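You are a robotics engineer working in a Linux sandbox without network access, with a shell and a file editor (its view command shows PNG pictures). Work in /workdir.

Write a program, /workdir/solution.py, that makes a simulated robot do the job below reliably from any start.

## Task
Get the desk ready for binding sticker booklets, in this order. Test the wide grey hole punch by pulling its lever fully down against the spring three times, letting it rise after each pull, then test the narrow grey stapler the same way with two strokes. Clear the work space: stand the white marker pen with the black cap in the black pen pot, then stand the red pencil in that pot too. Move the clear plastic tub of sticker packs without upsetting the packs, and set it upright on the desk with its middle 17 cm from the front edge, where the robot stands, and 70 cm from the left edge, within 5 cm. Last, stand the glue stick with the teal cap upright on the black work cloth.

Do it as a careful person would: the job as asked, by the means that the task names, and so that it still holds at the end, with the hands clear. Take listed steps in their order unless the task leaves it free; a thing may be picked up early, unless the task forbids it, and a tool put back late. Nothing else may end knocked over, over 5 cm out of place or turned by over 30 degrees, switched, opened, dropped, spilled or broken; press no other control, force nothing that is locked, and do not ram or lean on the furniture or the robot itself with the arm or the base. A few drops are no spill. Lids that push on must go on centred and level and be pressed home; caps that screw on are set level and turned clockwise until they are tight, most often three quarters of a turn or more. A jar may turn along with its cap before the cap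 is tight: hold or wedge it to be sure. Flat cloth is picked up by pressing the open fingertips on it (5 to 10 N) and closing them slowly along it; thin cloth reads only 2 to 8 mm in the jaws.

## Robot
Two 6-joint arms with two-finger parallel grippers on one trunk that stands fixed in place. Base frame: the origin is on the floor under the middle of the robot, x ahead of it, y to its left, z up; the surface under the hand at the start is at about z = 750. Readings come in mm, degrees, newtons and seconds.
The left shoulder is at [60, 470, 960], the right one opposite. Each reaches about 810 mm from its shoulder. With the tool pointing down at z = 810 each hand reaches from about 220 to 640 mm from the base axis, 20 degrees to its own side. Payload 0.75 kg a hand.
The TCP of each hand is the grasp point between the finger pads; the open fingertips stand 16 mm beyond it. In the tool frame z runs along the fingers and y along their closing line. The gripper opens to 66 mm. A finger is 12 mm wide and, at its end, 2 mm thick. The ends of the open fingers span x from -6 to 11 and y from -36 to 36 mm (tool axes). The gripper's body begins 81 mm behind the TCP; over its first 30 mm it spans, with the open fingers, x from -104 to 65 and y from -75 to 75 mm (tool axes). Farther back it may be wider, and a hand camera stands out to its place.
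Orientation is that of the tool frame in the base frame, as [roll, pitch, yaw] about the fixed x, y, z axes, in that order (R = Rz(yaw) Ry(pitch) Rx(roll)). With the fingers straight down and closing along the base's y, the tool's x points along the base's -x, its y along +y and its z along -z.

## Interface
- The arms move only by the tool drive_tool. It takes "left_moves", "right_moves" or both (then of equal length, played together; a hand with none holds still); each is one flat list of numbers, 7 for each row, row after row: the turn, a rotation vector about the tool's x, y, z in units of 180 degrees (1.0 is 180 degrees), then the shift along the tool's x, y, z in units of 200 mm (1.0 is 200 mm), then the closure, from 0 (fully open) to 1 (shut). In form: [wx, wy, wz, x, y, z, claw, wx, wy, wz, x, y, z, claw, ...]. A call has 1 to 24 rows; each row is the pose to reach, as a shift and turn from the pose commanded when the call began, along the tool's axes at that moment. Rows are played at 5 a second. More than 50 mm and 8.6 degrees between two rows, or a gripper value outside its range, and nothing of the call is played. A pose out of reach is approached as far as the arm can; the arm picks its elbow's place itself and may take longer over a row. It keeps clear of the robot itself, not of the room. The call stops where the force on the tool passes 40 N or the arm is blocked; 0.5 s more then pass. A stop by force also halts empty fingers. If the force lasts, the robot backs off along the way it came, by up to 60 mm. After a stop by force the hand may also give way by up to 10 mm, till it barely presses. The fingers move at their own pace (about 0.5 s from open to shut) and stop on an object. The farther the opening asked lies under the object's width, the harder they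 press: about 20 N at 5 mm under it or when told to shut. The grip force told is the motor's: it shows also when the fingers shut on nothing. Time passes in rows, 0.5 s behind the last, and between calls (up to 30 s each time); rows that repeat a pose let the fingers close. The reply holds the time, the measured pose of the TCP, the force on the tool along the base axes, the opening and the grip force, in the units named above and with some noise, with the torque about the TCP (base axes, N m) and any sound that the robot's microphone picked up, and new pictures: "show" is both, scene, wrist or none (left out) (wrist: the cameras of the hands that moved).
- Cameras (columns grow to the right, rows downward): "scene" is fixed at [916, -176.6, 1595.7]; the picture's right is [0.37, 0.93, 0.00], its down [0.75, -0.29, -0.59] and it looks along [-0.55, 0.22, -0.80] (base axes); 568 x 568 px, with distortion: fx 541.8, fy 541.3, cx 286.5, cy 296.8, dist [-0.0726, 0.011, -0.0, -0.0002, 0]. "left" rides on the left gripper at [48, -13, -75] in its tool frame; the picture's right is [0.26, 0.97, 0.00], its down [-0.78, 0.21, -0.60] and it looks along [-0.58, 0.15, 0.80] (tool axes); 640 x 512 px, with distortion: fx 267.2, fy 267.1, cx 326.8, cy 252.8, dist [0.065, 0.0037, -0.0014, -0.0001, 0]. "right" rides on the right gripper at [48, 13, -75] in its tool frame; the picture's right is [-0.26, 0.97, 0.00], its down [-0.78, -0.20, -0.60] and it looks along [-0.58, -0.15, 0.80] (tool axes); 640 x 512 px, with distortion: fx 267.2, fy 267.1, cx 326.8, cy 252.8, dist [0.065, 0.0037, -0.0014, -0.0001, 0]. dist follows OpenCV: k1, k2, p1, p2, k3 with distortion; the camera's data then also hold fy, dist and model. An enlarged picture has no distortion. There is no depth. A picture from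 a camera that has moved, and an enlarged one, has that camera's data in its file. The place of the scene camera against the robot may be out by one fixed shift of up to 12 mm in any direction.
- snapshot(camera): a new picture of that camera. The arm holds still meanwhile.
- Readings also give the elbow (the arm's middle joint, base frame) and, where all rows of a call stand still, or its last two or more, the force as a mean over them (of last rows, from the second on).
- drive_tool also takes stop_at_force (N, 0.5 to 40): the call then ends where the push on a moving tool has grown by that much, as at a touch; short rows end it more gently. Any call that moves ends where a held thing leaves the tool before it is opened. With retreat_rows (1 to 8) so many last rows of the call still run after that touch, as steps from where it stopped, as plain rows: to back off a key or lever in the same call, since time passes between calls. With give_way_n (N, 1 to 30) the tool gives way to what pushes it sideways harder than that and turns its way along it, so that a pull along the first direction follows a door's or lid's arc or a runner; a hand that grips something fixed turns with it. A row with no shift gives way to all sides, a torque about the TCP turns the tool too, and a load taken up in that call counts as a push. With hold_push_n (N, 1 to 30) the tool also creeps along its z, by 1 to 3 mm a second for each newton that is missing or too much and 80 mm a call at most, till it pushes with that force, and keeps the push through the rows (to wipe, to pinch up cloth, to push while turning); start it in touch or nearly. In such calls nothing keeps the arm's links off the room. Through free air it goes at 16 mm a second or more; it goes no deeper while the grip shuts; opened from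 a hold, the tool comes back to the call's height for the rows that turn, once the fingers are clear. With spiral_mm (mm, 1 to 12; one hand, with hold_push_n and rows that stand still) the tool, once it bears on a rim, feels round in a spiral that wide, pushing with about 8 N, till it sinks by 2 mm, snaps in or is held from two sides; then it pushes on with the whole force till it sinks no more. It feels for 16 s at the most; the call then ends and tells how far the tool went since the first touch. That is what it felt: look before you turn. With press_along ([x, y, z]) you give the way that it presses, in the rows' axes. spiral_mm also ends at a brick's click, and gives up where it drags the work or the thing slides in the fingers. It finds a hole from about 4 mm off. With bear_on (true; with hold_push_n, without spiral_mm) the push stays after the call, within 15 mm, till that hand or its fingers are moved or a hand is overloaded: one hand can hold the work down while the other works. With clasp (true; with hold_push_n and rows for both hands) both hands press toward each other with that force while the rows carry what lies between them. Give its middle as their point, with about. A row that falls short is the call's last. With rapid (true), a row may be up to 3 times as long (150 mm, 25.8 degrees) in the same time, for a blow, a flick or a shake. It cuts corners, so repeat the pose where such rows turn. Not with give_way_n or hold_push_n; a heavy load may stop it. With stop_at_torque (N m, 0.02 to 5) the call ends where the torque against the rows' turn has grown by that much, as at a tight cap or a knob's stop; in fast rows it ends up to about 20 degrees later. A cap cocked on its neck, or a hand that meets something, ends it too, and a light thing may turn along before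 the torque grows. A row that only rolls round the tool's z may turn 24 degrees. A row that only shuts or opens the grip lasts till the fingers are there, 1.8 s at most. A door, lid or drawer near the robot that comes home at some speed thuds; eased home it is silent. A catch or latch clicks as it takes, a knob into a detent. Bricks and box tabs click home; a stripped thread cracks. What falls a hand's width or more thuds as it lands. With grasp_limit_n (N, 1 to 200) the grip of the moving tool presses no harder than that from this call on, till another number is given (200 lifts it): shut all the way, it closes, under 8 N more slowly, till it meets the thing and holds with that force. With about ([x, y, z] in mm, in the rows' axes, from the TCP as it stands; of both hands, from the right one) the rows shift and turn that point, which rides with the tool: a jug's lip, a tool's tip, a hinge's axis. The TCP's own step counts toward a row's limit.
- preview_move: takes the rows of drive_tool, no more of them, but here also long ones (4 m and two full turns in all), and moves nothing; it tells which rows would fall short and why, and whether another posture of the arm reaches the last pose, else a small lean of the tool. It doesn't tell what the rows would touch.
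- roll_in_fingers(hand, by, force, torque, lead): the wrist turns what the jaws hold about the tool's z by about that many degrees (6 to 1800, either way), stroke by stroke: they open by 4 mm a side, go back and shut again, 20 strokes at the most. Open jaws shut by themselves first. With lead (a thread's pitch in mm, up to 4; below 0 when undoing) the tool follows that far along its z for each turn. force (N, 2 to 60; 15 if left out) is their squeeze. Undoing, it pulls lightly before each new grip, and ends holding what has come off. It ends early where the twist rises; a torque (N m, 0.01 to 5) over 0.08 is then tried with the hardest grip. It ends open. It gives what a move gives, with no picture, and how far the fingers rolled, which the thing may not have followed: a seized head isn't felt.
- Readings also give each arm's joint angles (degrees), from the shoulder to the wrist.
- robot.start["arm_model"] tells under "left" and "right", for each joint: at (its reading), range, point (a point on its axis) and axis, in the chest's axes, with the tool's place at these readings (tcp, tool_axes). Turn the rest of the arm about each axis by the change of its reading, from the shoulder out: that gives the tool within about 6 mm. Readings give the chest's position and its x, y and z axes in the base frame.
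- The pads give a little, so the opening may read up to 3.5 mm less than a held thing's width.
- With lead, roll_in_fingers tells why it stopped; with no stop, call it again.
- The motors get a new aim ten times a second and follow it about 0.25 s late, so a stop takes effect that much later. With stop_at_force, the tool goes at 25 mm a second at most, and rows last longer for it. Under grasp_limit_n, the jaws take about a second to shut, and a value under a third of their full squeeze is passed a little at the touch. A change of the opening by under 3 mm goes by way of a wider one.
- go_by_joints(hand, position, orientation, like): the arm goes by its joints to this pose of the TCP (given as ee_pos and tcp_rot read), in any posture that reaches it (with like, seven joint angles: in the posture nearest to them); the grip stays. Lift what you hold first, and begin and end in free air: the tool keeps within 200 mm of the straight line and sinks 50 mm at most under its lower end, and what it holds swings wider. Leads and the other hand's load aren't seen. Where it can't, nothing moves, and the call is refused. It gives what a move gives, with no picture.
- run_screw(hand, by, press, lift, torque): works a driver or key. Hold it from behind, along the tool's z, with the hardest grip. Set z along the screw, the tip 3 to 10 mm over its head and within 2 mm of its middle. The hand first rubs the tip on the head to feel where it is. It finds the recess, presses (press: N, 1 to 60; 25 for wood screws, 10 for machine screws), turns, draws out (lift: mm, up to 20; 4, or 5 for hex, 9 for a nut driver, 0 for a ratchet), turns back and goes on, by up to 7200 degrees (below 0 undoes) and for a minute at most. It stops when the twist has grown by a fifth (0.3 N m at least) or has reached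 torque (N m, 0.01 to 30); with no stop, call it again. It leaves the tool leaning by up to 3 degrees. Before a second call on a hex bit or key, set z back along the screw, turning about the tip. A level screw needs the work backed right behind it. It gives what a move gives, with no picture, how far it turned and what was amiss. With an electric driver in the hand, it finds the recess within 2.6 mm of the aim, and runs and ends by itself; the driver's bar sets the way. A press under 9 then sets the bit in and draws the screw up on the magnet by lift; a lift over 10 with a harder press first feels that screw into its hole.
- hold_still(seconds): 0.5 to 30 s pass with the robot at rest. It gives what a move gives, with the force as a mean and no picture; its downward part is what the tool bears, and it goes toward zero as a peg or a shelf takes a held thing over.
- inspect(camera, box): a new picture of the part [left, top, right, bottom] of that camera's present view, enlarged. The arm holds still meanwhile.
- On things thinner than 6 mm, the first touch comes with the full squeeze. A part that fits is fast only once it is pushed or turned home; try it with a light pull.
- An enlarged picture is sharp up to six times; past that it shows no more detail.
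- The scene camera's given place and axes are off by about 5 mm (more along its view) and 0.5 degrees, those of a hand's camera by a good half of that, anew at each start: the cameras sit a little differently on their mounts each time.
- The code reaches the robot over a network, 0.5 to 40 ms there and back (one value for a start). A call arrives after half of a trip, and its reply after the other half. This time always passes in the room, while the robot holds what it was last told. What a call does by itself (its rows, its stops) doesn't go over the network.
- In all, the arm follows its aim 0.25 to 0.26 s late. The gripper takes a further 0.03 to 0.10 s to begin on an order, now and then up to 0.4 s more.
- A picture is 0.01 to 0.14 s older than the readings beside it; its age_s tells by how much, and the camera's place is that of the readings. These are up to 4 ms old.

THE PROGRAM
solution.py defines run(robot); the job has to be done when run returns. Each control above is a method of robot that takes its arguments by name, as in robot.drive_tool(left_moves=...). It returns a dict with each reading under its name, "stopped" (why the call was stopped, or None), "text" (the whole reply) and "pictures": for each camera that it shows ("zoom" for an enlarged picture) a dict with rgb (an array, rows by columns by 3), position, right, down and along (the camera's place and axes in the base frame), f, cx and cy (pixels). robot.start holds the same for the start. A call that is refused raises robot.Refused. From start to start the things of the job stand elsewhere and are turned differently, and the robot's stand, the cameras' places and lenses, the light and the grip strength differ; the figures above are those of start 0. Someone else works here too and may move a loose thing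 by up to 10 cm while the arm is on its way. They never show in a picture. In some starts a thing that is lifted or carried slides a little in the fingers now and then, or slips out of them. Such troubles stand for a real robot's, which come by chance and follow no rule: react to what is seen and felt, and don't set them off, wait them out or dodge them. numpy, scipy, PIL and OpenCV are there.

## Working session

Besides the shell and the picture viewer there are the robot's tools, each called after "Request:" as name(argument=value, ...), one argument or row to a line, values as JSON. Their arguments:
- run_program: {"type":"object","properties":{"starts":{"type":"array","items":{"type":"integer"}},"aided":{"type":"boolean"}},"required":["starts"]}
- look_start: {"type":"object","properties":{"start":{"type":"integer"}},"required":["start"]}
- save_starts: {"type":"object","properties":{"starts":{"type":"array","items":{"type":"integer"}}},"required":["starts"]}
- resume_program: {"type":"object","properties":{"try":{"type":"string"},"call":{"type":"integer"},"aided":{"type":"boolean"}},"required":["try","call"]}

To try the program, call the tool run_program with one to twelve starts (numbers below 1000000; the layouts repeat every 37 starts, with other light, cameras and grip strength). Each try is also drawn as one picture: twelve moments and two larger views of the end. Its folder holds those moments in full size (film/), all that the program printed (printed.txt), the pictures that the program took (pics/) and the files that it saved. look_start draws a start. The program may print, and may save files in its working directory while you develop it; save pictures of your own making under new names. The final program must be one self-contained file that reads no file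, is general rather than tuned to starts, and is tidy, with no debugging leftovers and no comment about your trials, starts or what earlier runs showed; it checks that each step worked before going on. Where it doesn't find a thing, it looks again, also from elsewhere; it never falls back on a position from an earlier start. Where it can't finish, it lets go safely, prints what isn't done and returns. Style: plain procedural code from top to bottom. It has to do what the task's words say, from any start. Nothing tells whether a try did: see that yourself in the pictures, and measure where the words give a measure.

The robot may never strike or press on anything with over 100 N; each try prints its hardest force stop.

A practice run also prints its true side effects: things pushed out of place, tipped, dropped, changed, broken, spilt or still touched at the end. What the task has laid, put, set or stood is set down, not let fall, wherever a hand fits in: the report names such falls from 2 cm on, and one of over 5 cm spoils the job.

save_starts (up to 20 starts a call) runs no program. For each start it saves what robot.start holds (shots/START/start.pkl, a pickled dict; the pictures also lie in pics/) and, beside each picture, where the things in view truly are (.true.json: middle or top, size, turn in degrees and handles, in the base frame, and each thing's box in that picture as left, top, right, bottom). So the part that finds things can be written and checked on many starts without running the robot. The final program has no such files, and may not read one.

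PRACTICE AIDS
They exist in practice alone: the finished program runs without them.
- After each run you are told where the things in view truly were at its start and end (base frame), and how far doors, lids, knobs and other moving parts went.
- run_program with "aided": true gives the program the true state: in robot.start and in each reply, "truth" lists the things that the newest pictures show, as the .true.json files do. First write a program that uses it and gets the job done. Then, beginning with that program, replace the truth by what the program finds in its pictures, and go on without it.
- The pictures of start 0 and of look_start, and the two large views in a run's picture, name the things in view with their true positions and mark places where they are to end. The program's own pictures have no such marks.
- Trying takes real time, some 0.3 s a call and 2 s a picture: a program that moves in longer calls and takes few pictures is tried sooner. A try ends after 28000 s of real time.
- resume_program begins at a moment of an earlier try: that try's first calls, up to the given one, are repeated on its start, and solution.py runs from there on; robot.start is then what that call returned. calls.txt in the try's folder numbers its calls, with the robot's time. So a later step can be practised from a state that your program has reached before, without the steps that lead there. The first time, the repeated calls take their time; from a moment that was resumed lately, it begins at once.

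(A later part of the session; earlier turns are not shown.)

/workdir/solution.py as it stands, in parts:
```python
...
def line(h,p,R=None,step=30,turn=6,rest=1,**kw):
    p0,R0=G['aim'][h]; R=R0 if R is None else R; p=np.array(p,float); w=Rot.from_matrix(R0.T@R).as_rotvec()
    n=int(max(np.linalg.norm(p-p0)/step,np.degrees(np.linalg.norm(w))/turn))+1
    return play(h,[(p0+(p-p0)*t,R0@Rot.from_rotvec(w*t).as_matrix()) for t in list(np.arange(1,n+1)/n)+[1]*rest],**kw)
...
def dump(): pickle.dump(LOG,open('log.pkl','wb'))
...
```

```bash
mkdir -p /workdir/dev/parts; cd /workdir/dev/parts; cat > 10_geometry.py <<'E'
"""Get the desk ready for binding sticker booklets.

The arms' readings and the cameras' places are first calibrated against each other by the grain of the desk.
Every thing is then found by fitting a small colour model to the pictures, just before it is handled, and every
step is checked before the next one begins. Lengths are in mm, angles in degrees, poses are 4 x 4 matrices.
"""
import cv2
import numpy as np
from scipy.optimize import least_squares
from scipy.spatial.transform import Rotation

DESK = 750.0
UP = np.array([0.0, 0.0, 1.0])
SIDE = {"left": -1, "right": 1}
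OTHER = {"left": "right", "right": "left"}
UPPER_ARM = np.array([60.0, 0.0, 300.0])
FOREARM = 300.0
HAND_LENGTH = 199.6
FULL_OPENING = 66.0
JOINT_LOW = np.array([-120, -95, 8, -168, 10, -169])
JOINT_HIGH = np.array([120, 65, 168, 168, 120, 169])


# ------------------------------------------------------------------------------------------------ geometry

def turn_y(angle):
    c, s = np.cos(np.radians(angle)), np.sin(np.radians(angle))
    return np.array([[c, 0, s], [0, 1, 0], [-s, 0, c]])


def turn_z(angle):
    c, s = np.cos(np.radians(angle)), np.sin(np.radians(angle))
    return np.array([[c, -s, 0], [s, c, 0], [0, 0, 1]])


def frame(position=(0, 0, 0), axes=np.eye(3)):
    pose = np.eye(4)
    pose[:3, :3], pose[:3, 3] = axes, position
    return pose


def twist(six):
    """The pose given by a rotation vector and a shift."""
    return frame(six[3:], cv2.Rodrigues(np.radians(six[:3]))[0])


def shifted(pose, shift):
    return frame(shift) @ pose


def place(pose, points):
    return np.asarray(points, float) @ pose[:3, :3].T + pose[:3, 3]


def unit(vector):
    return vector / np.maximum(np.linalg.norm(vector, axis=-1, keepdims=True), 1e-9)


def heading(vector):
    return np.degrees(np.arctan2(vector[1], vector[0]))


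def angle_between(a, b):
    return np.degrees(np.arccos(np.clip(unit(a) @ unit(b), -1, 1)))


def difference(a, b):
    """The rotation vector and the shift that lead from pose a to pose b, along the axes of a."""
    step = np.linalg.inv(a) @ b
    return Rotation.from_matrix(step[:3, :3]).as_rotvec(degrees=True), step[:3, 3]


def between(a, b, shift_step, turn_step):
    """Evenly spaced poses on the straight way from a (left out) to b."""
    turn, shift = difference(a, b)
    count = int(max(np.linalg.norm(shift) / shift_step, np.linalg.norm(turn) / turn_step)) + 1
    return [a @ twist(np.r_[turn, shift] * k / count) for k in range(1, count + 1)]


def pointing(azimuth, lean, roll):
    """Tool axes with the fingers leaning from straight down toward the azimuth."""
    return turn_z(azimuth) @ turn_y(180 - lean) @ turn_z(roll)


def shoulder(hand):
    return np.array([60.0, -470.0 * SIDE[hand], 960.0])


def elbow(hand, joints):
    return shoulder(hand) + turn_z(SIDE[hand] * joints[0]) @ turn_y(joints[1]) @ UPPER_ARM


def tool_at(hand, joints):
    side = SIDE[hand]
    forearm = turn_z(side * joints[0]) @ turn_y(joints[1] + joints[2])
    axes = forearm @ turn_z(side * joints[3]) @ turn_y(joints[4]) @ turn_z(side * joints[5])
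    return frame(elbow(hand, joints) + FOREARM * forearm[:, 2] + HAND_LENGTH * axes[:, 2], axes)


def solve_joints(hand, pose):
    """The elbow-up joint angles for a tool pose; a pose out of reach gives a stretched arm."""
    side, upper = SIDE[hand], np.linalg.norm(UPPER_ARM)
    wrist = pose[:3, 3] - HAND_LENGTH * pose[:3, 2] - shoulder(hand)
    reach = np.clip(np.linalg.norm(wrist), 20, upper + FOREARM - 1e-6)
    bend = np.degrees(np.arccos((reach ** 2 - upper ** 2 - FOREARM ** 2) / (2 * upper * FOREARM)))
    rise = np.degrees(np.arccos((reach ** 2 + upper ** 2 - FOREARM ** 2) / (2 * upper * reach)))
    pitch = heading([wrist[2], np.hypot(wrist[0], wrist[1])]) - rise
    crank = heading(UPPER_ARM[[2, 0]])
    rest = (turn_z(heading(wrist)) @ turn_y(pitch + bend)).T @ pose[:3, :3]
    return np.array([side * heading(wrist), pitch - crank, bend + crank, side * heading(rest[:2, 2]),
                     np.degrees(np.arccos(np.clip(rest[2, 2], -1, 1))), side * heading([-rest[2, 0], rest[2, 1]])])


def reach_joints(hand, pose):
    """The joint angles for a pose that lies well within the arm's range, or None."""
    joints = solve_joints(hand, pose)
    usable = (joints > JOINT_LOW).all() and (joints < JOINT_HIGH).all() and joints[2] > 28
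    return joints if usable else None


def straight_way(hand, poses, step=20.0):
    """The joint angles along straight lines through the poses, or None where the arm cannot follow them."""
    way = [solve_joints(hand, poses[0])]
    for a, b in zip(poses, poses[1:]):
        for pose in between(a, b, step, step / 4):
            joints = reach_joints(hand, pose)
            if joints is None or np.abs(joints - way[-1]).max() > 30:
                return None
            way.append(joints)
    return way


def joint_way(a, b):
    count = int(np.abs((b - a) / [3, 3, 3, 6, 6, 7]).max()) + 1
    return [a + (b - a) * k / count for k in range(count + 1)]
E
cat > 20_clearance.py <<'E'


# ----------------------------------------------------------------------------------------------- clearance

# Spheres (x, y, z, radius) in the tool's frame. A finger's y counts outward from its pad.
FINGER_BALLS = np.array([[-3, 1, 12, 3], [3, 1, 12, 3], [0, 2, 4, 6], [0, 5, -8, 9], [0, 9, -24, 13],
                         [0, 14, -44, 17], [0, 18, -66, 19]], float)
HAND_BALLS = np.array([[0, y, -97, 19] for y in (-60, -30, 0, 30, 60)]
                      + [[50, 13, -90, 15], [50, -13, -90, 15], [25, 0, -105, 18], [-40, 0, -105, 24],
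                         [-80, 12, -106, 26], [-80, -12, -106, 26], [0, 0, -130, 36], [0, 0, -165, 32],
                         [0, 0, -200, 34]], float)
# Upright blocks: x, y, yaw, half length, half width, rounding added all round, height of the top.
ROBOT_BLOCKS = [(0, 0, 0, 165, 592, 0, 835), (60, 470, 0, 0, 0, 85, 985), (60, -470, 0, 0, 0, 85, 985)]


def carry_balls(pose, balls):
    return np.c_[place(pose, balls[:, :3]), balls[:, 3]]


def finger_balls(opening):
    one = FINGER_BALLS + [0, opening / 2, 0, 0]
    return np.r_[one, one * [1, -1, 1, 1]]


def rod_balls(a, b, radius):
    count = int(np.linalg.norm(np.subtract(b, a)) / radius / 1.5) + 2
    return np.c_[np.linspace(a, b, count), np.full(count, radius)]


def arm_balls(hand, joints, opening):
    """Spheres round the fingers, the hand and the forearm."""
    pose = tool_at(hand, joints)
    forearm = rod_balls(pose[:3, 3] - HAND_LENGTH * pose[:3, 2], elbow(hand, joints), 36)
    return np.r_[carry_balls(pose, np.r_[finger_balls(opening), HAND_BALLS]), forearm]


def block_gaps(balls, blocks):
    """How far each sphere stays from the nearest block."""
    x, y, yaw, length, width, rounding, top = np.array(blocks, float).T[:, :, None]
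    dx, dy, c, s = balls[:, 0] - x, balls[:, 1] - y, np.cos(np.radians(yaw)), np.sin(np.radians(yaw))
    aside = np.hypot(np.maximum(np.abs(c * dx + s * dy) - length, 0), np.maximum(np.abs(c * dy - s * dx) - width, 0))
    aside, above = aside - rounding, balls[:, 2] - top
    outside = np.hypot(np.maximum(aside, 0), np.maximum(above, 0)) + np.minimum(np.maximum(aside, above), 0)
    return outside.min(0) - balls[:, 3]


def ball_gap(a, b):
    return (np.linalg.norm(a[:, None, :3] - b[None, :, :3], axis=-1) - a[:, None, 3] - b[None, :, 3]).min()


def blocks_but(job, *names):
    """The robot's stand and the things on the desk as last seen, without the named ones."""
    return ROBOT_BLOCKS + [thing["block"] for name, thing in job["things"].items() if name not in names]


def way_gaps(job, hand, way, load=None):
    """The clearance of the arm and its load from the desk, the things and the other arm along a way."""
    other = arm_balls(OTHER[hand], true_joints(job, OTHER[hand]), FULL_OPENING) + [0, 0, 0, 20]
    blocks, gaps = blocks_but(job), []
    for joints in way:
        balls = arm_balls(hand, joints, opening_of(job, hand))
        if load is not None:
            balls = np.r_[balls, carry_balls(tool_at(hand, joints), load)]
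        gaps.append(min(block_gaps(balls, blocks).min(), (balls[:, 2] - balls[:, 3]).min() - DESK,
                        ball_gap(balls, other)))
    return np.array(gaps)
E
cat > 30_motion.py <<'E'


# -------------------------------------------------------------------------------------------------- motion

STICTION = np.array([0.1, 0.75, 0.3, 0.12, 0.2, 0.22])


def new_job(robot):
    job = {"robot": robot, "reading": robot.start, "things": {}, "scene_error": np.zeros(6), "matches": []}
    for hand in SIDE:
        job[hand] = {"aim": read_pose(job, hand), "closure": 0.0, "direction": np.zeros(6),
                     "lag": {1: -STICTION, -1: STICTION.copy()}, "offsets": np.zeros(6), "mount_error": np.zeros(6)}
    return job


def read_pose(job, hand):
    axes = Rotation.from_euler("xyz", job["reading"][hand + "_tcp_rot"], degrees=True).as_matrix()
    return frame(job["reading"][hand + "_ee_pos"], axes)


def read_joints(job, hand):
    return solve_joints(hand, read_pose(job, hand))


def true_joints(job, hand):
    return read_joints(job, hand) + job[hand]["offsets"]


def true_pose(job, hand):
    return tool_at(hand, true_joints(job, hand))


def opening_of(job, hand):
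    return job["reading"][hand + "_gripper_width"]


def play(job, hand, aims, **options):
    """Command these tool poses, in rows and calls of the allowed size. Gives why it was stopped, or None."""
    arm = job[hand]
    poses = [pose for a, b in zip([arm["aim"]] + aims, aims) for pose in between(a, b, 48, 8.3)]
    calls = -(-len(poses) // 24)
    for part in np.array_split(np.array(poses), calls):
        rows = []
        for pose in part:
            turn, shift = difference(arm["aim"], pose)
            rows += [*(turn / 180), *(shift / 200), arm["closure"]]
        job["reading"] = job["robot"].drive_tool(**{hand + "_moves": [float(v) for v in rows]}, **options)
        arm["aim"] = part[-1]
        if job["reading"]["stopped"]:
            arm["aim"], arm["direction"] = read_pose(job, hand), np.zeros(6)
            arm["lag"] = {1: -STICTION, -1: STICTION.copy()}
            return job["reading"]["stopped"]
    return None


def follow(job, hand, way, learn=True, **options):
    """Drive along true joint angles. Each joint is aimed ahead by the lag that friction gives it in its direction."""
    arm = job[hand]
    before = read_joints(job, hand)
    way = np.array(way) - arm["offsets"]
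    way = np.r_[way[:-1], [0.3 * way[-2] + 0.7 * way[-1]], way[-1:]]
    aim = solve_joints(hand, arm["aim"])
    lag, aims = before - aim, []
    for k in range(1, len(way)):
        step = way[k] - way[k - 1]
        arm["direction"] = np.where(np.abs(step) > 0.012, np.sign(step), arm["direction"])
        lag = np.where(np.abs(step) > 0.012, np.where(step > 0, arm["lag"][1], arm["lag"][-1]), lag)
        if k == 1:
            aims.append(way[0] - lag)
        aims.append(way[k] - lag)
    stopped = play(job, hand, [tool_at(hand, joints) for joints in aims + aims[-1:]], **options)
    if learn and not stopped:
        now = read_joints(job, hand)
        stuck = (np.abs(now - before) < 0.03) & (np.abs(way[-1] - now) > 0.08)
        seen = np.clip(now - aims[-1] - 0.12 * stuck * arm["direction"], -5, 5)
        for sign in (1, -1):
            arm["lag"][sign] = np.where(arm["direction"] == sign, seen, arm["lag"][sign])
        width = np.clip(arm["lag"][-1] - arm["lag"][1], 0.5 * STICTION, 2.8 * STICTION + 0.2)
        arm["lag"] = {1: np.where(arm["direction"] < 0, arm["lag"][-1] - width, arm["lag"][1]),
                      -1: np.where(arm["direction"] < 0, arm["lag"][-1], arm["lag"][1] + width)}
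    return stopped


def settle(job, hand, goal, within):
    """Correct the tool until it truly lies this near the goal."""
    for _ in range(6):
        turn, shift = difference(true_pose(job, hand), goal)
        if np.linalg.norm(shift) < within and np.linalg.norm(turn) < within / 2:
            return
        follow(job, hand, [true_joints(job, hand), solve_joints(hand, goal)])


def move(job, hand, goal, within=None, step=20.0, **options):
    """Move the tool along a straight line."""
    way = straight_way(hand, [true_pose(job, hand), goal], step)
    if way is None:
        way = joint_way(true_joints(job, hand), solve_joints(hand, goal))
    stopped = follow(job, hand, way, **options)
    if within and not stopped:
        settle(job, hand, goal, within)
    return stopped


def above(hand, pose, height):
    """The joint angles for the pose raised by this much, drawn in toward the shoulder as far as need be."""
    inward = unit((shoulder(hand) - pose[:3, 3]) * [1, 1, 0])
    for back in range(0, int(height) + 1, 20):
        joints = reach_joints(hand, shifted(pose, height * UP + back * inward))
        if joints is not None:
            return joints
    return solve_joints(hand, pose)


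def travel(job, hand, goal, load=None, within=None):
    """Go to a pose through free air, as low as keeps the arm and its load clear of everything."""
    start, end, best = true_joints(job, hand), solve_joints(hand, goal), None
    heights = (0, 40, 90, 150, 220, 300)
    for first, last in sorted(((a, b) for a in heights for b in heights), key=sum):
        corners = [start, above(hand, tool_at(hand, start), first), above(hand, goal, last), end]
        way = [start] + [q for a, b in zip(corners, corners[1:]) if np.abs(a - b).max() > 1e-3
                         for q in joint_way(a, b)[1:]] + [end]
        gaps = way_gaps(job, hand, way, load)
        along = np.r_[0, np.cumsum(np.abs(np.diff(way, axis=0)).max(1))]
        wanted = np.minimum(30, np.minimum(gaps[0] - 3 + along / 2, gaps[-1] - 3 + (along[-1] - along) / 2))
        shortfall = (wanted - gaps).max()
        if best is None or shortfall < best[0]:
            best = shortfall, way[:-1] if len(way) > 2 else way
        if shortfall <= 0:
            break
    if best[0] > 22:
        raise RuntimeError(f"the {hand} arm has no clear way")
    if follow(job, hand, best[1]):
        raise RuntimeError(f"the {hand} arm was stopped on its way")
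    if within:
        settle(job, hand, goal, within)


def set_fingers(job, hand, opening, **options):
    job[hand]["closure"] = float(np.clip(1 - opening / FULL_OPENING, 0, 1))
    play(job, hand, [job[hand]["aim"]] * 3, **options)
    return opening_of(job, hand)
E
cat > 40_pictures.py <<'E'


# ------------------------------------------------------------------------------------------------ pictures

WOOD_TINT = np.array([0.29, 0.36])


def eye_pose(job, view):
    """The calibrated pose of the camera that took a picture."""
    if view["camera"] == "scene":
        return view["told_eye"] @ twist(job["scene_error"])
    hand, arm = view["camera"], job[view["camera"]]
    mount = np.linalg.inv(tool_at(hand, view["joints"][hand])) @ view["told_eye"]
    return tool_at(hand, view["joints"][hand] + arm["offsets"]) @ mount @ twist(arm["mount_error"])


def make_view(job, camera, picture):
    view = {"camera": camera, "rgb": np.asarray(picture["rgb"]),
            "lens": np.array([[picture["f"], 0, picture["cx"]], [0, picture.get("fy", picture["f"]), picture["cy"]],
                              [0, 0, 1]]),
            "dist": np.array(picture.get("dist", np.zeros(5)), float),
            "told_eye": frame(picture["position"], Rotation.from_matrix(
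                np.transpose([picture["right"], picture["down"], picture["along"]])).as_matrix()),
            "joints": {hand: read_joints(job, hand) for hand in SIDE},
            "openings": {hand: opening_of(job, hand) for hand in SIDE}}
    view["eye"] = eye_pose(job, view)
    view["colours"] = colour_maps(job, view)
    view["open"] = unblocked(job, view)
    return view


def look(job, camera):
    view = make_view(job, camera, job["robot"].snapshot(camera=camera)["pictures"][camera])
    job["last_view"][camera] = view
    return view


def zoom(job, camera, point, radius):
    """An enlarged picture of the surroundings of a point; None if the camera does not see it."""
    last = job["last_view"][camera]
    height, width = last["rgb"].shape[:2]
    (u, v), depth = project(last, point), (point - last["eye"][:3, 3]) @ last["eye"][:3, 2]
    if depth < 50 or not (0 < u < width and 0 < v < height):
        return None
    half = int(np.clip(last["lens"][0, 0] * radius / depth, height / 12, height / 2 - 2))
    u, v = int(np.clip(u, half, width - half)), int(np.clip(v, half, height - half))
    reply = job["robot"].inspect(camera=camera, box=[u - half, v - half, u + half, v + half])
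    return make_view(job, camera, reply["pictures"]["zoom"])


def project(view, points):
    """The pixels of points in the base frame; points behind the camera fall far outside the picture."""
    x, y, z = np.moveaxis((np.asarray(points, float) - view["eye"][:3, 3]) @ view["eye"][:3, :3], -1, 0)
    k1, k2, p1, p2, _ = view["dist"]
    ahead = z > 0.35 * np.hypot(x, y)
    x, y = x / np.where(ahead, z, 1e9), y / np.where(ahead, z, 1e9)
    r2 = x * x + y * y
    scale = 1 + k1 * r2 + k2 * r2 * r2
    u = view["lens"][0, 0] * (x * scale + 2 * p1 * x * y + p2 * (r2 + 2 * x * x)) + view["lens"][0, 2]
    v = view["lens"][1, 1] * (y * scale + p1 * (r2 + 2 * y * y) + 2 * p2 * x * y) + view["lens"][1, 2]
    return np.where(ahead[..., None], np.stack([u, v], -1), -9999)


def sample(image, pixels):
    grid = np.float32(pixels if pixels.ndim == 3 else pixels[None])
    values = cv2.remap(image, grid[..., 0], grid[..., 1], cv2.INTER_LINEAR)
    return values if pixels.ndim == 3 else values[0]


def level_grid(xs, ys, z):
    return np.stack(np.broadcast_arrays(xs[:, None], ys[None, :], z), -1).astype(float)


def ramp(values, low, high):
    return np.clip((values - low) / (high - low), 0, 1)


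def colour_maps(job, view):
    """How much each pixel is of each colour, judged against the desk's wood in the same picture."""
    logs = np.log(cv2.GaussianBlur(np.float32(view["rgb"]), (0, 0), 0.6) + 6)
    a, b, level = logs[..., 0] - logs[..., 1], logs[..., 1] - logs[..., 2], logs.mean(-1)
    wood = job["wood"].get(view["camera"], np.r_[WOOD_TINT, 4.6])
    for spread in (0.17, 0.1):
        like = (np.abs(a - wood[0]) < spread) & (np.abs(b - wood[1]) < spread)
        if like.mean() > 0.05:
            wood = np.array([np.median(a[like]), np.median(b[like]), np.median(level[like])])
    job["wood"][view["camera"]] = wood
    a, b, level = a - wood[0], b - wood[1], level - wood[2]
    greyness = -(a * WOOD_TINT[0] + b * WOOD_TINT[1]) / (WOOD_TINT @ WOOD_TINT)
    redness = (a * WOOD_TINT[1] - b * WOOD_TINT[0]) / np.linalg.norm(WOOD_TINT)
    grey = ramp(greyness, 0.45, 0.8) * ramp(greyness, 1.7, 1.35) * ramp(np.abs(redness), 0.25, 0.15)
    maps = {"wood": ramp(greyness, 0.7, 0.35) * ramp(greyness, -0.8, -0.5) * ramp(np.abs(redness), 0.2, 0.1),
            "light": grey * ramp(level, -0.15, 0.25), "white": grey * ramp(level, 0.2, 0.65),
            "dark": np.maximum(grey * ramp(level, 0.0, -0.4), ramp(level, -0.9, -1.3)),
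            "red": ramp(redness, 0.12, 0.35) * ramp(greyness, 0.9, 0.6), "level": level,
            "teal": ramp(a, -0.55, -0.85) * ramp(np.abs(b + 0.36), 0.3, 0.18)}
    return {name: np.float32(image) for name, image in maps.items()}


def unblocked(job, view):
    """1 where a picture shows neither the arms nor the camera's own fingers."""
    mask = np.ones(view["rgb"].shape[:2], np.float32)
    for hand in SIDE:
        joints, opening = view["joints"][hand] + job[hand]["offsets"], view["openings"][hand]
        if hand == view["camera"]:
            wedge = np.array([[x * half, opening / 2 + y, z] for x in (-1, 1) for z, half, reach in
                              ((19, 9, 6), (-20, 14, 26), (-38, 18, 60), (-62, 20, 70)) for y in (-3, reach)])
            for sign in (-1, 1):
                rays = place(np.linalg.inv(view["eye"]) @ tool_at(hand, joints), wedge * [1, sign, 1])
                pixels = rays[:, :2] / np.maximum(rays[:, 2:], 2) * view["lens"][0, 0] + view["lens"][:2, 2]
                cv2.fillConvexPoly(mask, cv2.convexHull(np.int32(np.clip(pixels, -2e4, 2e4))), 0)
        else:
            balls = np.r_[arm_balls(hand, joints, opening), rod_balls(shoulder(hand), elbow(hand, joints), 36)]
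            depths = (balls[:, :3] - view["eye"][:3, 3]) @ view["eye"][:3, 2]
            for pixel, radius, depth in zip(project(view, balls[:, :3]), balls[:, 3], depths):
                if pixel[0] > -9000:
                    cv2.circle(mask, np.int32(pixel), int(view["lens"][0, 0] * (1.2 * radius + 2) / depth), 0, -1)
    return mask


def gather(views, colour, points):
    """The mean colour value of points over the views that show them, and how many views do."""
    total, count = 0, 0
    for view in views:
        pixels = project(view, points)
        shown = sample(view["open"], pixels)
        total, count = total + shown * sample(view["colours"][colour], pixels), count + shown
    return total / np.maximum(count, 1), count


# --------------------------------------------------------------------------------------------- calibration

GRAIN_STEP = 1.5
GRAIN_XS, GRAIN_YS = np.arange(80, 900, GRAIN_STEP), np.arange(-850, 950, GRAIN_STEP)


def grain(view):
    """The desk's grain seen from above, and where the picture shows it."""
    pixels = project(view, level_grid(GRAIN_XS, GRAIN_YS, DESK))
    wood = cv2.erode(np.float32(sample(view["colours"]["wood"] * view["open"], pixels) > 0.7), np.ones((3, 3)))
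    level = sample(view["colours"]["level"], pixels)
    mean = cv2.GaussianBlur(level * wood, (0, 0), 4) / (cv2.GaussianBlur(wood, (0, 0), 4) + 1e-3)
    return cv2.GaussianBlur(np.clip(level - mean, -0.15, 0.15) * wood, (0, 0), 0.7), wood


def sight_lines(view, points):
    return unit(place(np.linalg.inv(view["eye"]), points))


def match_grain(scene, view, reach):
    """Pairs of sight lines, of the scene camera and of a hand's camera, to the same spots of the grain."""
    (known, known_wood), (seen, seen_wood), half = grain(scene), grain(view), 14
    margin, size = half + reach, (2 * half + 1, 2 * half + 1)
    usable = (cv2.blur(seen_wood, size) > 0.85) & (cv2.blur(known_wood, size) > 0.5)
    spots = np.argwhere(usable[margin:-margin - 1:9, margin:-margin - 1:9]) * 9 + margin
    pairs = []
    for i, j in np.random.default_rng(0).permutation(spots)[:150]:
        fit = cv2.matchTemplate(known[i - margin:i + margin + 1, j - margin:j + margin + 1],
                                seen[i - half:i + half + 1, j - half:j + half + 1], cv2.TM_CCOEFF_NORMED)
        _, peak, _, (c, r) = cv2.minMaxLoc(fit)
        if peak > 0.65 and 0 < r < 2 * reach and 0 < c < 2 * reach:
            low, high = np.array([fit[r - 1, c], fit[r, c - 1]]), np.array([fit[r + 1, c], fit[r, c + 1]])
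            shift = np.array([r, c]) - reach + 0.5 * (low - high) / (low - 2 * peak + high - 1e-9)
            spot = np.array([GRAIN_XS[i], GRAIN_YS[j], DESK])
            pairs.append([spot + np.r_[shift * GRAIN_STEP, 0], spot])
    pairs = np.reshape(pairs, (-1, 2, 3))
    return sight_lines(scene, pairs[:, 0]), sight_lines(view, pairs[:, 1])


def set_errors(job, errors):
    job["scene_error"] = errors[:6]
    for k, hand in enumerate(SIDE):
        job[hand]["offsets"], job[hand]["mount_error"] = errors[6 + 12 * k:18 + 12 * k].reshape(2, 6)


def mismatch(job, scene, view, pairs):
    """By how many thousandths of a radian the hand camera's sight lines miss the spots."""
    eye = eye_pose(job, scene)
    rays = pairs[0] @ eye[:3, :3].T
    spots = eye[:3, 3] + rays * (DESK - eye[2, 3]) / rays[:, 2:]
    return 1000 * (unit(place(np.linalg.inv(eye_pose(job, view)), spots)) - pairs[1])


def calibrate(job, scene, views):
    """Fit the joints' offsets and the cameras' errors so that all pictures agree on the desk's grain."""
    spread = np.r_[0.5, 0.5, 0.5, 8, 8, 10, np.tile([0.4, 0.4, 0.4, 3, 3, 3, 0.3, 0.3, 0.3, 2.5, 2.5, 2.5], 2)]

    def residuals(errors, matches, scale):
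        set_errors(job, errors * spread)
        misses = [mismatch(job, scene, view, pairs) / scale for view, pairs in matches]
        return np.concatenate([(miss / (1 + (miss ** 2).sum(1, keepdims=True)) ** 0.42).ravel() * 0.5
                               for miss in misses] + [errors])

    errors = np.zeros(len(spread))
    for reach, scales in ((45, (60, 15, 5)), (12, (8, 2.5)), (4, (2,))):
        matches = [(view, match_grain(scene, view, reach)) for view in views]
        for scale in scales:
            errors = least_squares(residuals, errors, args=(matches, scale), max_nfev=25, ftol=1e-4).x
        set_errors(job, errors * spread)
        for view in [scene] + views:
            view["eye"] = eye_pose(job, view)
    for view in [scene] + views:
        view["open"] = unblocked(job, view)
    agreed = [view["camera"] for view, pairs in matches
              if (np.linalg.norm(mismatch(job, scene, view, pairs), axis=1) < 5).sum() >= 15]
    return all(agreed.count(hand) >= 3 for hand in SIDE)
E
cat > ../build.py <<'E'
import sys,glob
out=''.join(open(f).read() for f in sorted(glob.glob('/workdir/dev/parts/*.py')))
open('/workdir/dev/sol.py','w').write(out)
for f in sys.argv[1:]: out+=open('/workdir/dev/'+f).read()
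open('/workdir/solution.py','w').write(out)
E
cat > ../logger.py <<'E'


import pickle as _pickle, time as _time, traceback as _tb
_LOG=[]; _JOB={}
class _Robot:
    def __init__(s,r):
        s.r=r; s.start=r.start; s.Refused=r.Refused; s.note('start',{},r.start)
    def note(s,name,kw,r):
        d={k:v for k,v in r.items() if k!='pictures'}; d['pictures']={c:{k:v for k,v in p.items() if k!='rgb'} for c,p in r.get('pictures',{}).items()}
        d['call']=name; d['kw']=kw; d['n']=len(_LOG); d['stack']=[f.name for f in _tb.extract_stack()[:-2]][-7:]
        if 'job' in _JOB:
            j=_JOB['job']; d['aim']={h:j[h]['aim'].copy() for h in SIDE}
        _LOG.append(d)
    def __getattr__(s,name):
        def f(**kw):
            r=getattr(s.r,name)(**kw); s.note(name,kw,r); return r
        return f
_print=print; _OUT=[]
def print(*a): _OUT.append(f'[{len(_LOG)-1}] '+' '.join(str(x) for x in a))
np.set_printoptions(precision=1,suppress=True,linewidth=200)
_new_job=new_job
def new_job(robot):
    _JOB['job']=_new_job(robot); return _JOB['job']
_run=run
def run(robot):
    try: _run(_Robot(robot))
    except Exception: print(_tb.format_exc()); _print('CRASH')
    finally:
        j=_JOB['job']; _LOG[0]['errors']=np.r_[j['scene_error'],j['left']['offsets'],j['left']['mount_error'],j['right']['offsets'],j['right']['mount_error']]
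        _pickle.dump(_LOG,open('log.pkl','wb')); open('out.txt','w').write('\n'.join(_OUT)+'\n')
E
cat > ../x1.py <<'E'


SURVEY=[("left",(330,330,960),(0,0,0)),("left",(330,470,1040),(80,55,180-25)),("left",(520,330,1050),(-25,45,165)),("left",(380,200,980),(0,10,-100)),
 ("right",(350,-330,960),(0,0,-90)),("right",(380,-150,1030),(70,55,160)),("right",(400,-300,1000),(10,20,0))]
def tr(job,name,lying=False):
    return [t for t in job['reading']['truth'] if t['name']==name and (not lying or t['tilt']<20)][0]
def run(robot):
    job=new_job(robot); job['wood']={}; job['last_view']={}
    scene=make_view(job,'scene',robot.start['pictures']['scene']); job['last_view']['scene']=scene
    views=[make_view(job,h,robot.start['pictures'][h]) for h in SIDE]
    T={t['name']:t for t in robot.start['truth'] if t.get('tilt',0)<20}
    for h,p,o in SURVEY:
        g=frame(p,pointing(*o)); print(h,reach_joints(h,g)); travel(job,h,g); print(difference(true_pose(job,h),g)[1]); views.append(look(job,h))
    t=_time.time(); print(calibrate(job,scene,views),_time.time()-t, job['scene_error'],job['left']['offsets'],job['left']['mount_error'],job['right']['offsets'],job['right']['mount_error'])
    for n,dz,r in(('pen pot',100,110),('hole punch',20,100),('stapler',10,100),('marker pen',0,100),('pencil',0,110),('glue stick',0,80),('sticker tub',0,160)):
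        zoom(job,'scene',np.add(T[n].get('centre',T[n].get('top')),[0,0,dz]),r)
    for n,h,roll in(('hole punch lever','right',0),('stapler arm','left',0)):
        p=np.array(T[n]['handles'][0]); R=pointing(0,0,roll)
        set_fingers(job,h,0)
        g=frame(p+[0,0,40],R); travel(job,h,g,within=1); print('hover',difference(true_pose(job,h),g)[1]); look(job,h)
        move(job,h,frame(p+[0,0,19],R),within=1)
        for k in range(24):
            s=play(job,h,[shifted(job[h]['aim'],[0,0,-3]),shifted(job[h]['aim'],[0,0,-6])]+[shifted(job[h]['aim'],[0,0,-6])]*2)
            r=job['reading']; print(k,'tip',true_pose(job,h)[:3,3]-p-[0,0,16],'F',r[h+'_ft_force'],'lever',tr(job,n)['now'],tr(job,n.rsplit(' ',1)[0])['centre'],s)
            if k%4==3: look(job,h); zoom(job,'scene',p,90)
            if s or r[h+'_ft_force'][2]>33: break
        move(job,h,frame(p+[0,0,60],R),learn=False); print('up',true_pose(job,h)[:3,3]-p, tr(job,n)['now'])
        set_fingers(job,h,66); travel(job,h,frame((330,-330*SIDE[h],1000),R))
E
cd ..; python3 build.py x1.py logger.py; python3 -c "
import sys; sys.path.insert(0,'..')
from solution import *
for h,p,o in SURVEY: print(h,solve_joints(h,frame(p,pointing(*o))),reach_joints(h,frame(p,pointing(*o))) is not None)
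"
```

```text
(no output)
```

```bash
cd /workdir/dev; python3 -c "
import sys; sys.path.insert(0,'..')
import solution as S
for h,p,o in S.SURVEY: print(h,S.solve_joints(h,S.frame(p,S.pointing(*o))),S.reach_joints(h,S.frame(p,S.pointing(*o))) is not None)
"
```

```text
left [ 27.4  -6.9 117.5  -0.   69.4  27.4] True
left [ 33.7  -9.1 120.9 -48.9  95.3 -33.7] True
left [ 13.6  -1.9 105.5  14.9  32.8 174.3] False
left [ 43.4   8.1  95.8  -7.3  69.  145.6] True
right [ 25.8  -3.7 113.9  -0.   69.8 -64.2] True
right [ 32.2  -4.4 117.8  61.8  34.7  79.1] True
right [ 30.1  -6.5 111.5  -8.1  56.5  23.5] True
```

```bash
cd /workdir/dev; sed -i 's/(-25,45,165)/(0,45,175)/' x1.py; python3 build.py x1.py logger.py; python3 -c "
import sys; sys.path.insert(0,'..')
import solution as S
for h,p,o in S.SURVEY[2:3]: print(h,S.solve_joints(h,S.frame(p,S.pointing(*o))),S.reach_joints(h,S.frame(p,S.pointing(*o))) is not None)
"
```

```text
left [  23.7   -0.7  104.1  -27.9   37.5 -135. ] True
```

Request:
run_program(
  starts=[0],
  aided=true,
)

```text
start 0: the program ran to its end; ended at 132 s after 80 calls; force stops 0; side effects: none; picture: runs/005_start0/film.png
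truly, at the start (base frame, mm): hole punch lever middle [330.0, -60.0, 808.0], turned to -0.0 degrees (shut 0.0, open 16.0); stapler arm middle [360.0, 119.0, 791.0], turned to -0.0 degrees (shut 0.0, open 9.0); marker pen middle [421.0, 214.0, 759.0], turned -102.0 degrees; pen pot top [524.0, 351.0, 754.0], turned -131.0 degrees; pencil middle [325.0, 366.0, 754.0], turned -59.0 degrees; sticker tub middle [639.0, 127.0, 783.0], turned -135.0 degrees; desk front strip top [275.0, 100.0, 750.0], turned -90.0 degrees; glue stick middle [332.0, -181.0, 798.0], turned 101.0 degrees; work cloth middle [567.0, -189.0, 751.0]; hole punch middle [340.0, -60.0, 769.0], turned -90.0 degrees; stapler middle [360.0, 120.0, 766.0], turned -90.0 degrees; pen middle [505.0, 331.0, 825.0], turned 51.0 degrees; pencil middle [534.0, 321.0, 839.0], turned 110.0 degrees; pen middle [496.0, 355.0, 825.0], turned -11.0 degrees; pencil middle [513.0, 381.0, 839.0], turned -69.0 degrees; pen middle [551.0, 345.0, 825.0], turned 165.0 degrees
truly, at the end (base frame, mm): hole punch lever middle [331.0, -59.0, 808.0], turned to -0.0 degrees (shut 0.0, open 16.0); stapler arm middle [361.0, 116.0, 791.0], turned to -0.0 degrees (shut 0.0, open 9.0); marker pen middle [421.0, 214.0, 759.0], turned -102.0 degrees; pen pot top [524.0, 351.0, 754.0], turned -131.0 degrees; pencil middle [325.0, 366.0, 754.0], turned -59.0 degrees; sticker tub middle [639.0, 127.0, 783.0], turned -135.0 degrees; desk front strip top [275.0, 100.0, 750.0], turned -90.0 degrees; glue stick middle [332.0, -181.0, 798.0], turned 101.0 degrees; work cloth middle [567.0, -189.0, 751.0]; pen middle [496.0, 355.0, 825.0], turned -11.0 degrees; pen middle [505.0, 331.0, 825.0], turned 51.0 degrees; pencil middle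 [513.0, 381.0, 839.0], turned -69.0 degrees; pencil middle [534.0, 321.0, 839.0], turned 110.0 degrees; marker pen middle [537.0, 362.0, 821.0], turned -25.0 degrees; pen middle [551.0, 345.0, 825.0], turned 165.0 degrees; pen pot middle [524.0, 351.0, 799.0], turned -131.0 degrees
truly, parts that move: hole punch lever turns from 0 (shut) to 16 (open) degrees: -0 at the start, -0 to 16 on the way, -0 at the end; stapler arm turns from 0 (shut) to 9 (open) degrees: -0 at the start, -0 to 9 on the way, -0 at the end
```

```bash
cd /workdir; cat runs/005_start0/out.txt
```

```text
[0] left [ 27.4  -6.9 117.5  -0.   69.4  27.4]
[1] [ 0.2  0.5 -1.8]
[2] left [ 33.7  -9.1 120.9 -48.9  95.3 -33.7]
[3] [-0.   1.4  0.6]
[4] left [  23.7   -0.7  104.1  -27.9   37.5 -135. ]
[5] [ 0.3 -0.2 -0.4]
[6] left [ 43.4   8.1  95.8  -7.3  69.  145.6]
[8] [ 1.9 -0.2 -1. ]
[9] right [ 25.8  -3.7 113.9  -0.   69.8 -64.2]
[10] [ 0.2 -0.4 -0.2]
[11] right [ 32.2  -4.4 117.8  61.8  34.7  79.1]
[13] [-1.8  2.3 -0.8]
[14] right [ 30.1  -6.5 111.5  -8.1  56.5  23.5]
[16] [-2.5  1.2 -1.1]
[17] True 12.701390981674194 [  0.1   0.8   0.2 -18.7   3.1   5. ] [ 0.2 -0.4  0.4  1.5 -0.3  0.4] [-0.1  0.  -0.   2.3 -0.9  3.6] [-1.4 -0.3  0.   2.4  3.8  2.4] [-0.2  0.2  0.1  1.5  0.1  6.3]
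[32] hover [-0.2 -0.1  0.4]
[38] 0 tip [1.4 1.3 3.6] F [-1.2, -1.3, -3.9] lever -0.0 [340.0, -60.0, 769.0] None
[39] 1 tip [3.1 4.3 3.6] F [2.0, 4.5, 0.8] lever -0.0 [340.0, -60.0, 769.0] None
[40] 2 tip [4.3 6.9 3.4] F [2.8, 3.8, 3.9] lever -0.0 [340.0, -60.0, 769.0] None
[41] 3 tip [ 4.8  7.7 -0.4] F [2.2, 3.8, 6.7] lever -0.0 [340.0, -60.0, 769.0] None
[44] 4 tip [ 5.7  8.7 -2.5] F [1.6, 2.6, 8.5] lever 1.5 [340.0, -60.0, 769.0] None
[45] 5 tip [ 5.4  9.7 -6.8] F [0.7, 2.0, 11.5] lever 5.0 [341.0, -60.0, 769.0] None
[46] 6 tip [  4.9  10.5 -10.6] F [-0.7, 2.0, 13.8] lever 8.2 [341.0, -60.0, 769.0] None
[47] 7 tip [  4.   11.  -15.7] F [1.1, 4.1, 15.7] lever 12.2 [341.0, -60.0, 769.0] None
[50] 8 tip [  3.2  11.2 -19.2] F [-1.7, -0.6, 18.3] lever 15.6 [341.0, -60.0, 769.0] None
[51] 9 tip [  3.4  11.4 -19.8] F [-7.4, -8.8, 26.5] lever 16.0 [341.0, -60.0, 769.0] None
[52] 10 tip [  3.7  11.8 -20. ] F [-8.0, -12.6, 35.6] lever 16.0 [341.0, -59.0, 769.0] None
[53] up [-0.5  1.1 59.6] -0.0
[60] hover [ 0.5  0.3 -0.6]
[66] 0 tip [ 0.7 -0.2  1.4] F [9.8, -9.1, -2.6] lever 0.9 [360.0, 120.0, 766.0] None
[67] 1 tip [ 2.1 -2.   1.4] F [5.6, -5.1, 1.7] lever 1.1 [360.0, 120.0, 766.0] None
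[68] 2 tip [ 2.8 -2.7  0.1] F [3.3, -1.3, 6.0] lever 1.8 [360.0, 119.0, 766.0] None
[69] 3 tip [ 3.5 -3.2 -3. ] F [1.4, 1.5, 8.3] lever 3.6 [360.0, 119.0, 766.0] None
[72] 4 tip [ 3.9 -3.2 -8.1] F [0.3, 1.6, 9.9] lever 6.6 [361.0, 118.0, 766.0] None
[73] 5 tip [  4.1  -3.  -12.3] F [-0.8, 1.7, 14.7] lever 9.0 [361.0, 118.0, 766.0] None
[74] 6 tip [  4.7  -3.4 -12.5] F [-4.8, 7.5, 26.6] lever 9.0 [361.0, 118.0, 766.0] None
[75] 7 tip [  5.3  -3.8 -12.7] F [-4.5, 5.3, 34.9] lever 9.0 [361.0, 117.0, 766.0] None
[78] up [-3.  -1.5 59.3] -0.0
```

```bash
cd /workdir; ls -la dev dev/parts runs; wc -l dev/parts/*.py
```

```text
dev:
total 5976
drwxr-xr-x 3 agent agent    4096 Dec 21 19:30 .
drwxr-xr-x 8 agent agent    4096 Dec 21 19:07 ..
-rw-r--r-- 1 agent agent    3204 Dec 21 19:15 an1.py
-rw-r--r-- 1 agent agent    1561 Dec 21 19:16 an2.py
-rw-r--r-- 1 agent agent    2237 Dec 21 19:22 an3.py
-rw-r--r-- 1 agent agent 1157171 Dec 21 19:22 ba_004_start0.pkl
-rw-r--r-- 1 agent agent 1159187 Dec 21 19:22 ba_004_start4.pkl
-rw-r--r-- 1 agent agent     244 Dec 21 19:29 build.py
-rw-r--r-- 1 agent agent    2055 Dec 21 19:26 col.py
-rw-r--r-- 1 agent agent    1297 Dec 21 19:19 common.py
-rw-r--r-- 1 agent agent    3174 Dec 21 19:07 explore_lib.py
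-rw-r--r-- 1 agent agent     985 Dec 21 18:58 geo.py
-rw-r--r-- 1 agent agent    1376 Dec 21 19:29 logger.py
drwxr-xr-x 2 agent agent    4096 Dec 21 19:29 parts
-rw-r--r-- 1 agent agent    2306 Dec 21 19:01 reg0.py
-rw-r--r-- 1 agent agent 1674623 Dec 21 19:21 reg_004_start0.pkl
-rw-r--r-- 1 agent agent 2034528 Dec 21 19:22 reg_004_start4.pkl
-rw-r--r-- 1 agent agent   25004 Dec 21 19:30 sol.py
-rw-r--r-- 1 agent agent    2265 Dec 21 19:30 x1.py

dev/parts:
total 40
drwxr-xr-x 2 agent agent  4096 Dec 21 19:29 .
drwxr-xr-x 3 agent agent  4096 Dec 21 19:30 ..
-rw-r--r-- 1 agent agent  5016 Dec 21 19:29 10_geometry.py
-rw-r--r-- 1 agent agent  3202 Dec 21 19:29 20_clearance.py
-rw-r--r-- 1 agent agent  6157 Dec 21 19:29 30_motion.py
-rw-r--r-- 1 agent agent 10629 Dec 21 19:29 40_pictures.py

runs:
total 24
drwxr-xr-x 6 agent agent 4096 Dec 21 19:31 .
drwxr-xr-x 8 agent agent 4096 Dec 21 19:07 ..
drwxr-xr-x 4 agent agent 4096 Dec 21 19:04 003_start0
drwxr-xr-x 4 agent agent 4096 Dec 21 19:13 004_start0
drwxr-xr-x 4 agent agent 4096 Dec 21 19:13 004_start4
drwxr-xr-x 4 agent agent 4096 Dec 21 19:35 005_start0
  135 dev/parts/10_geometry.py
   66 dev/parts/20_clearance.py
  141 dev/parts/30_motion.py
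  206 dev/parts/40_pictures.py
  548 total
```

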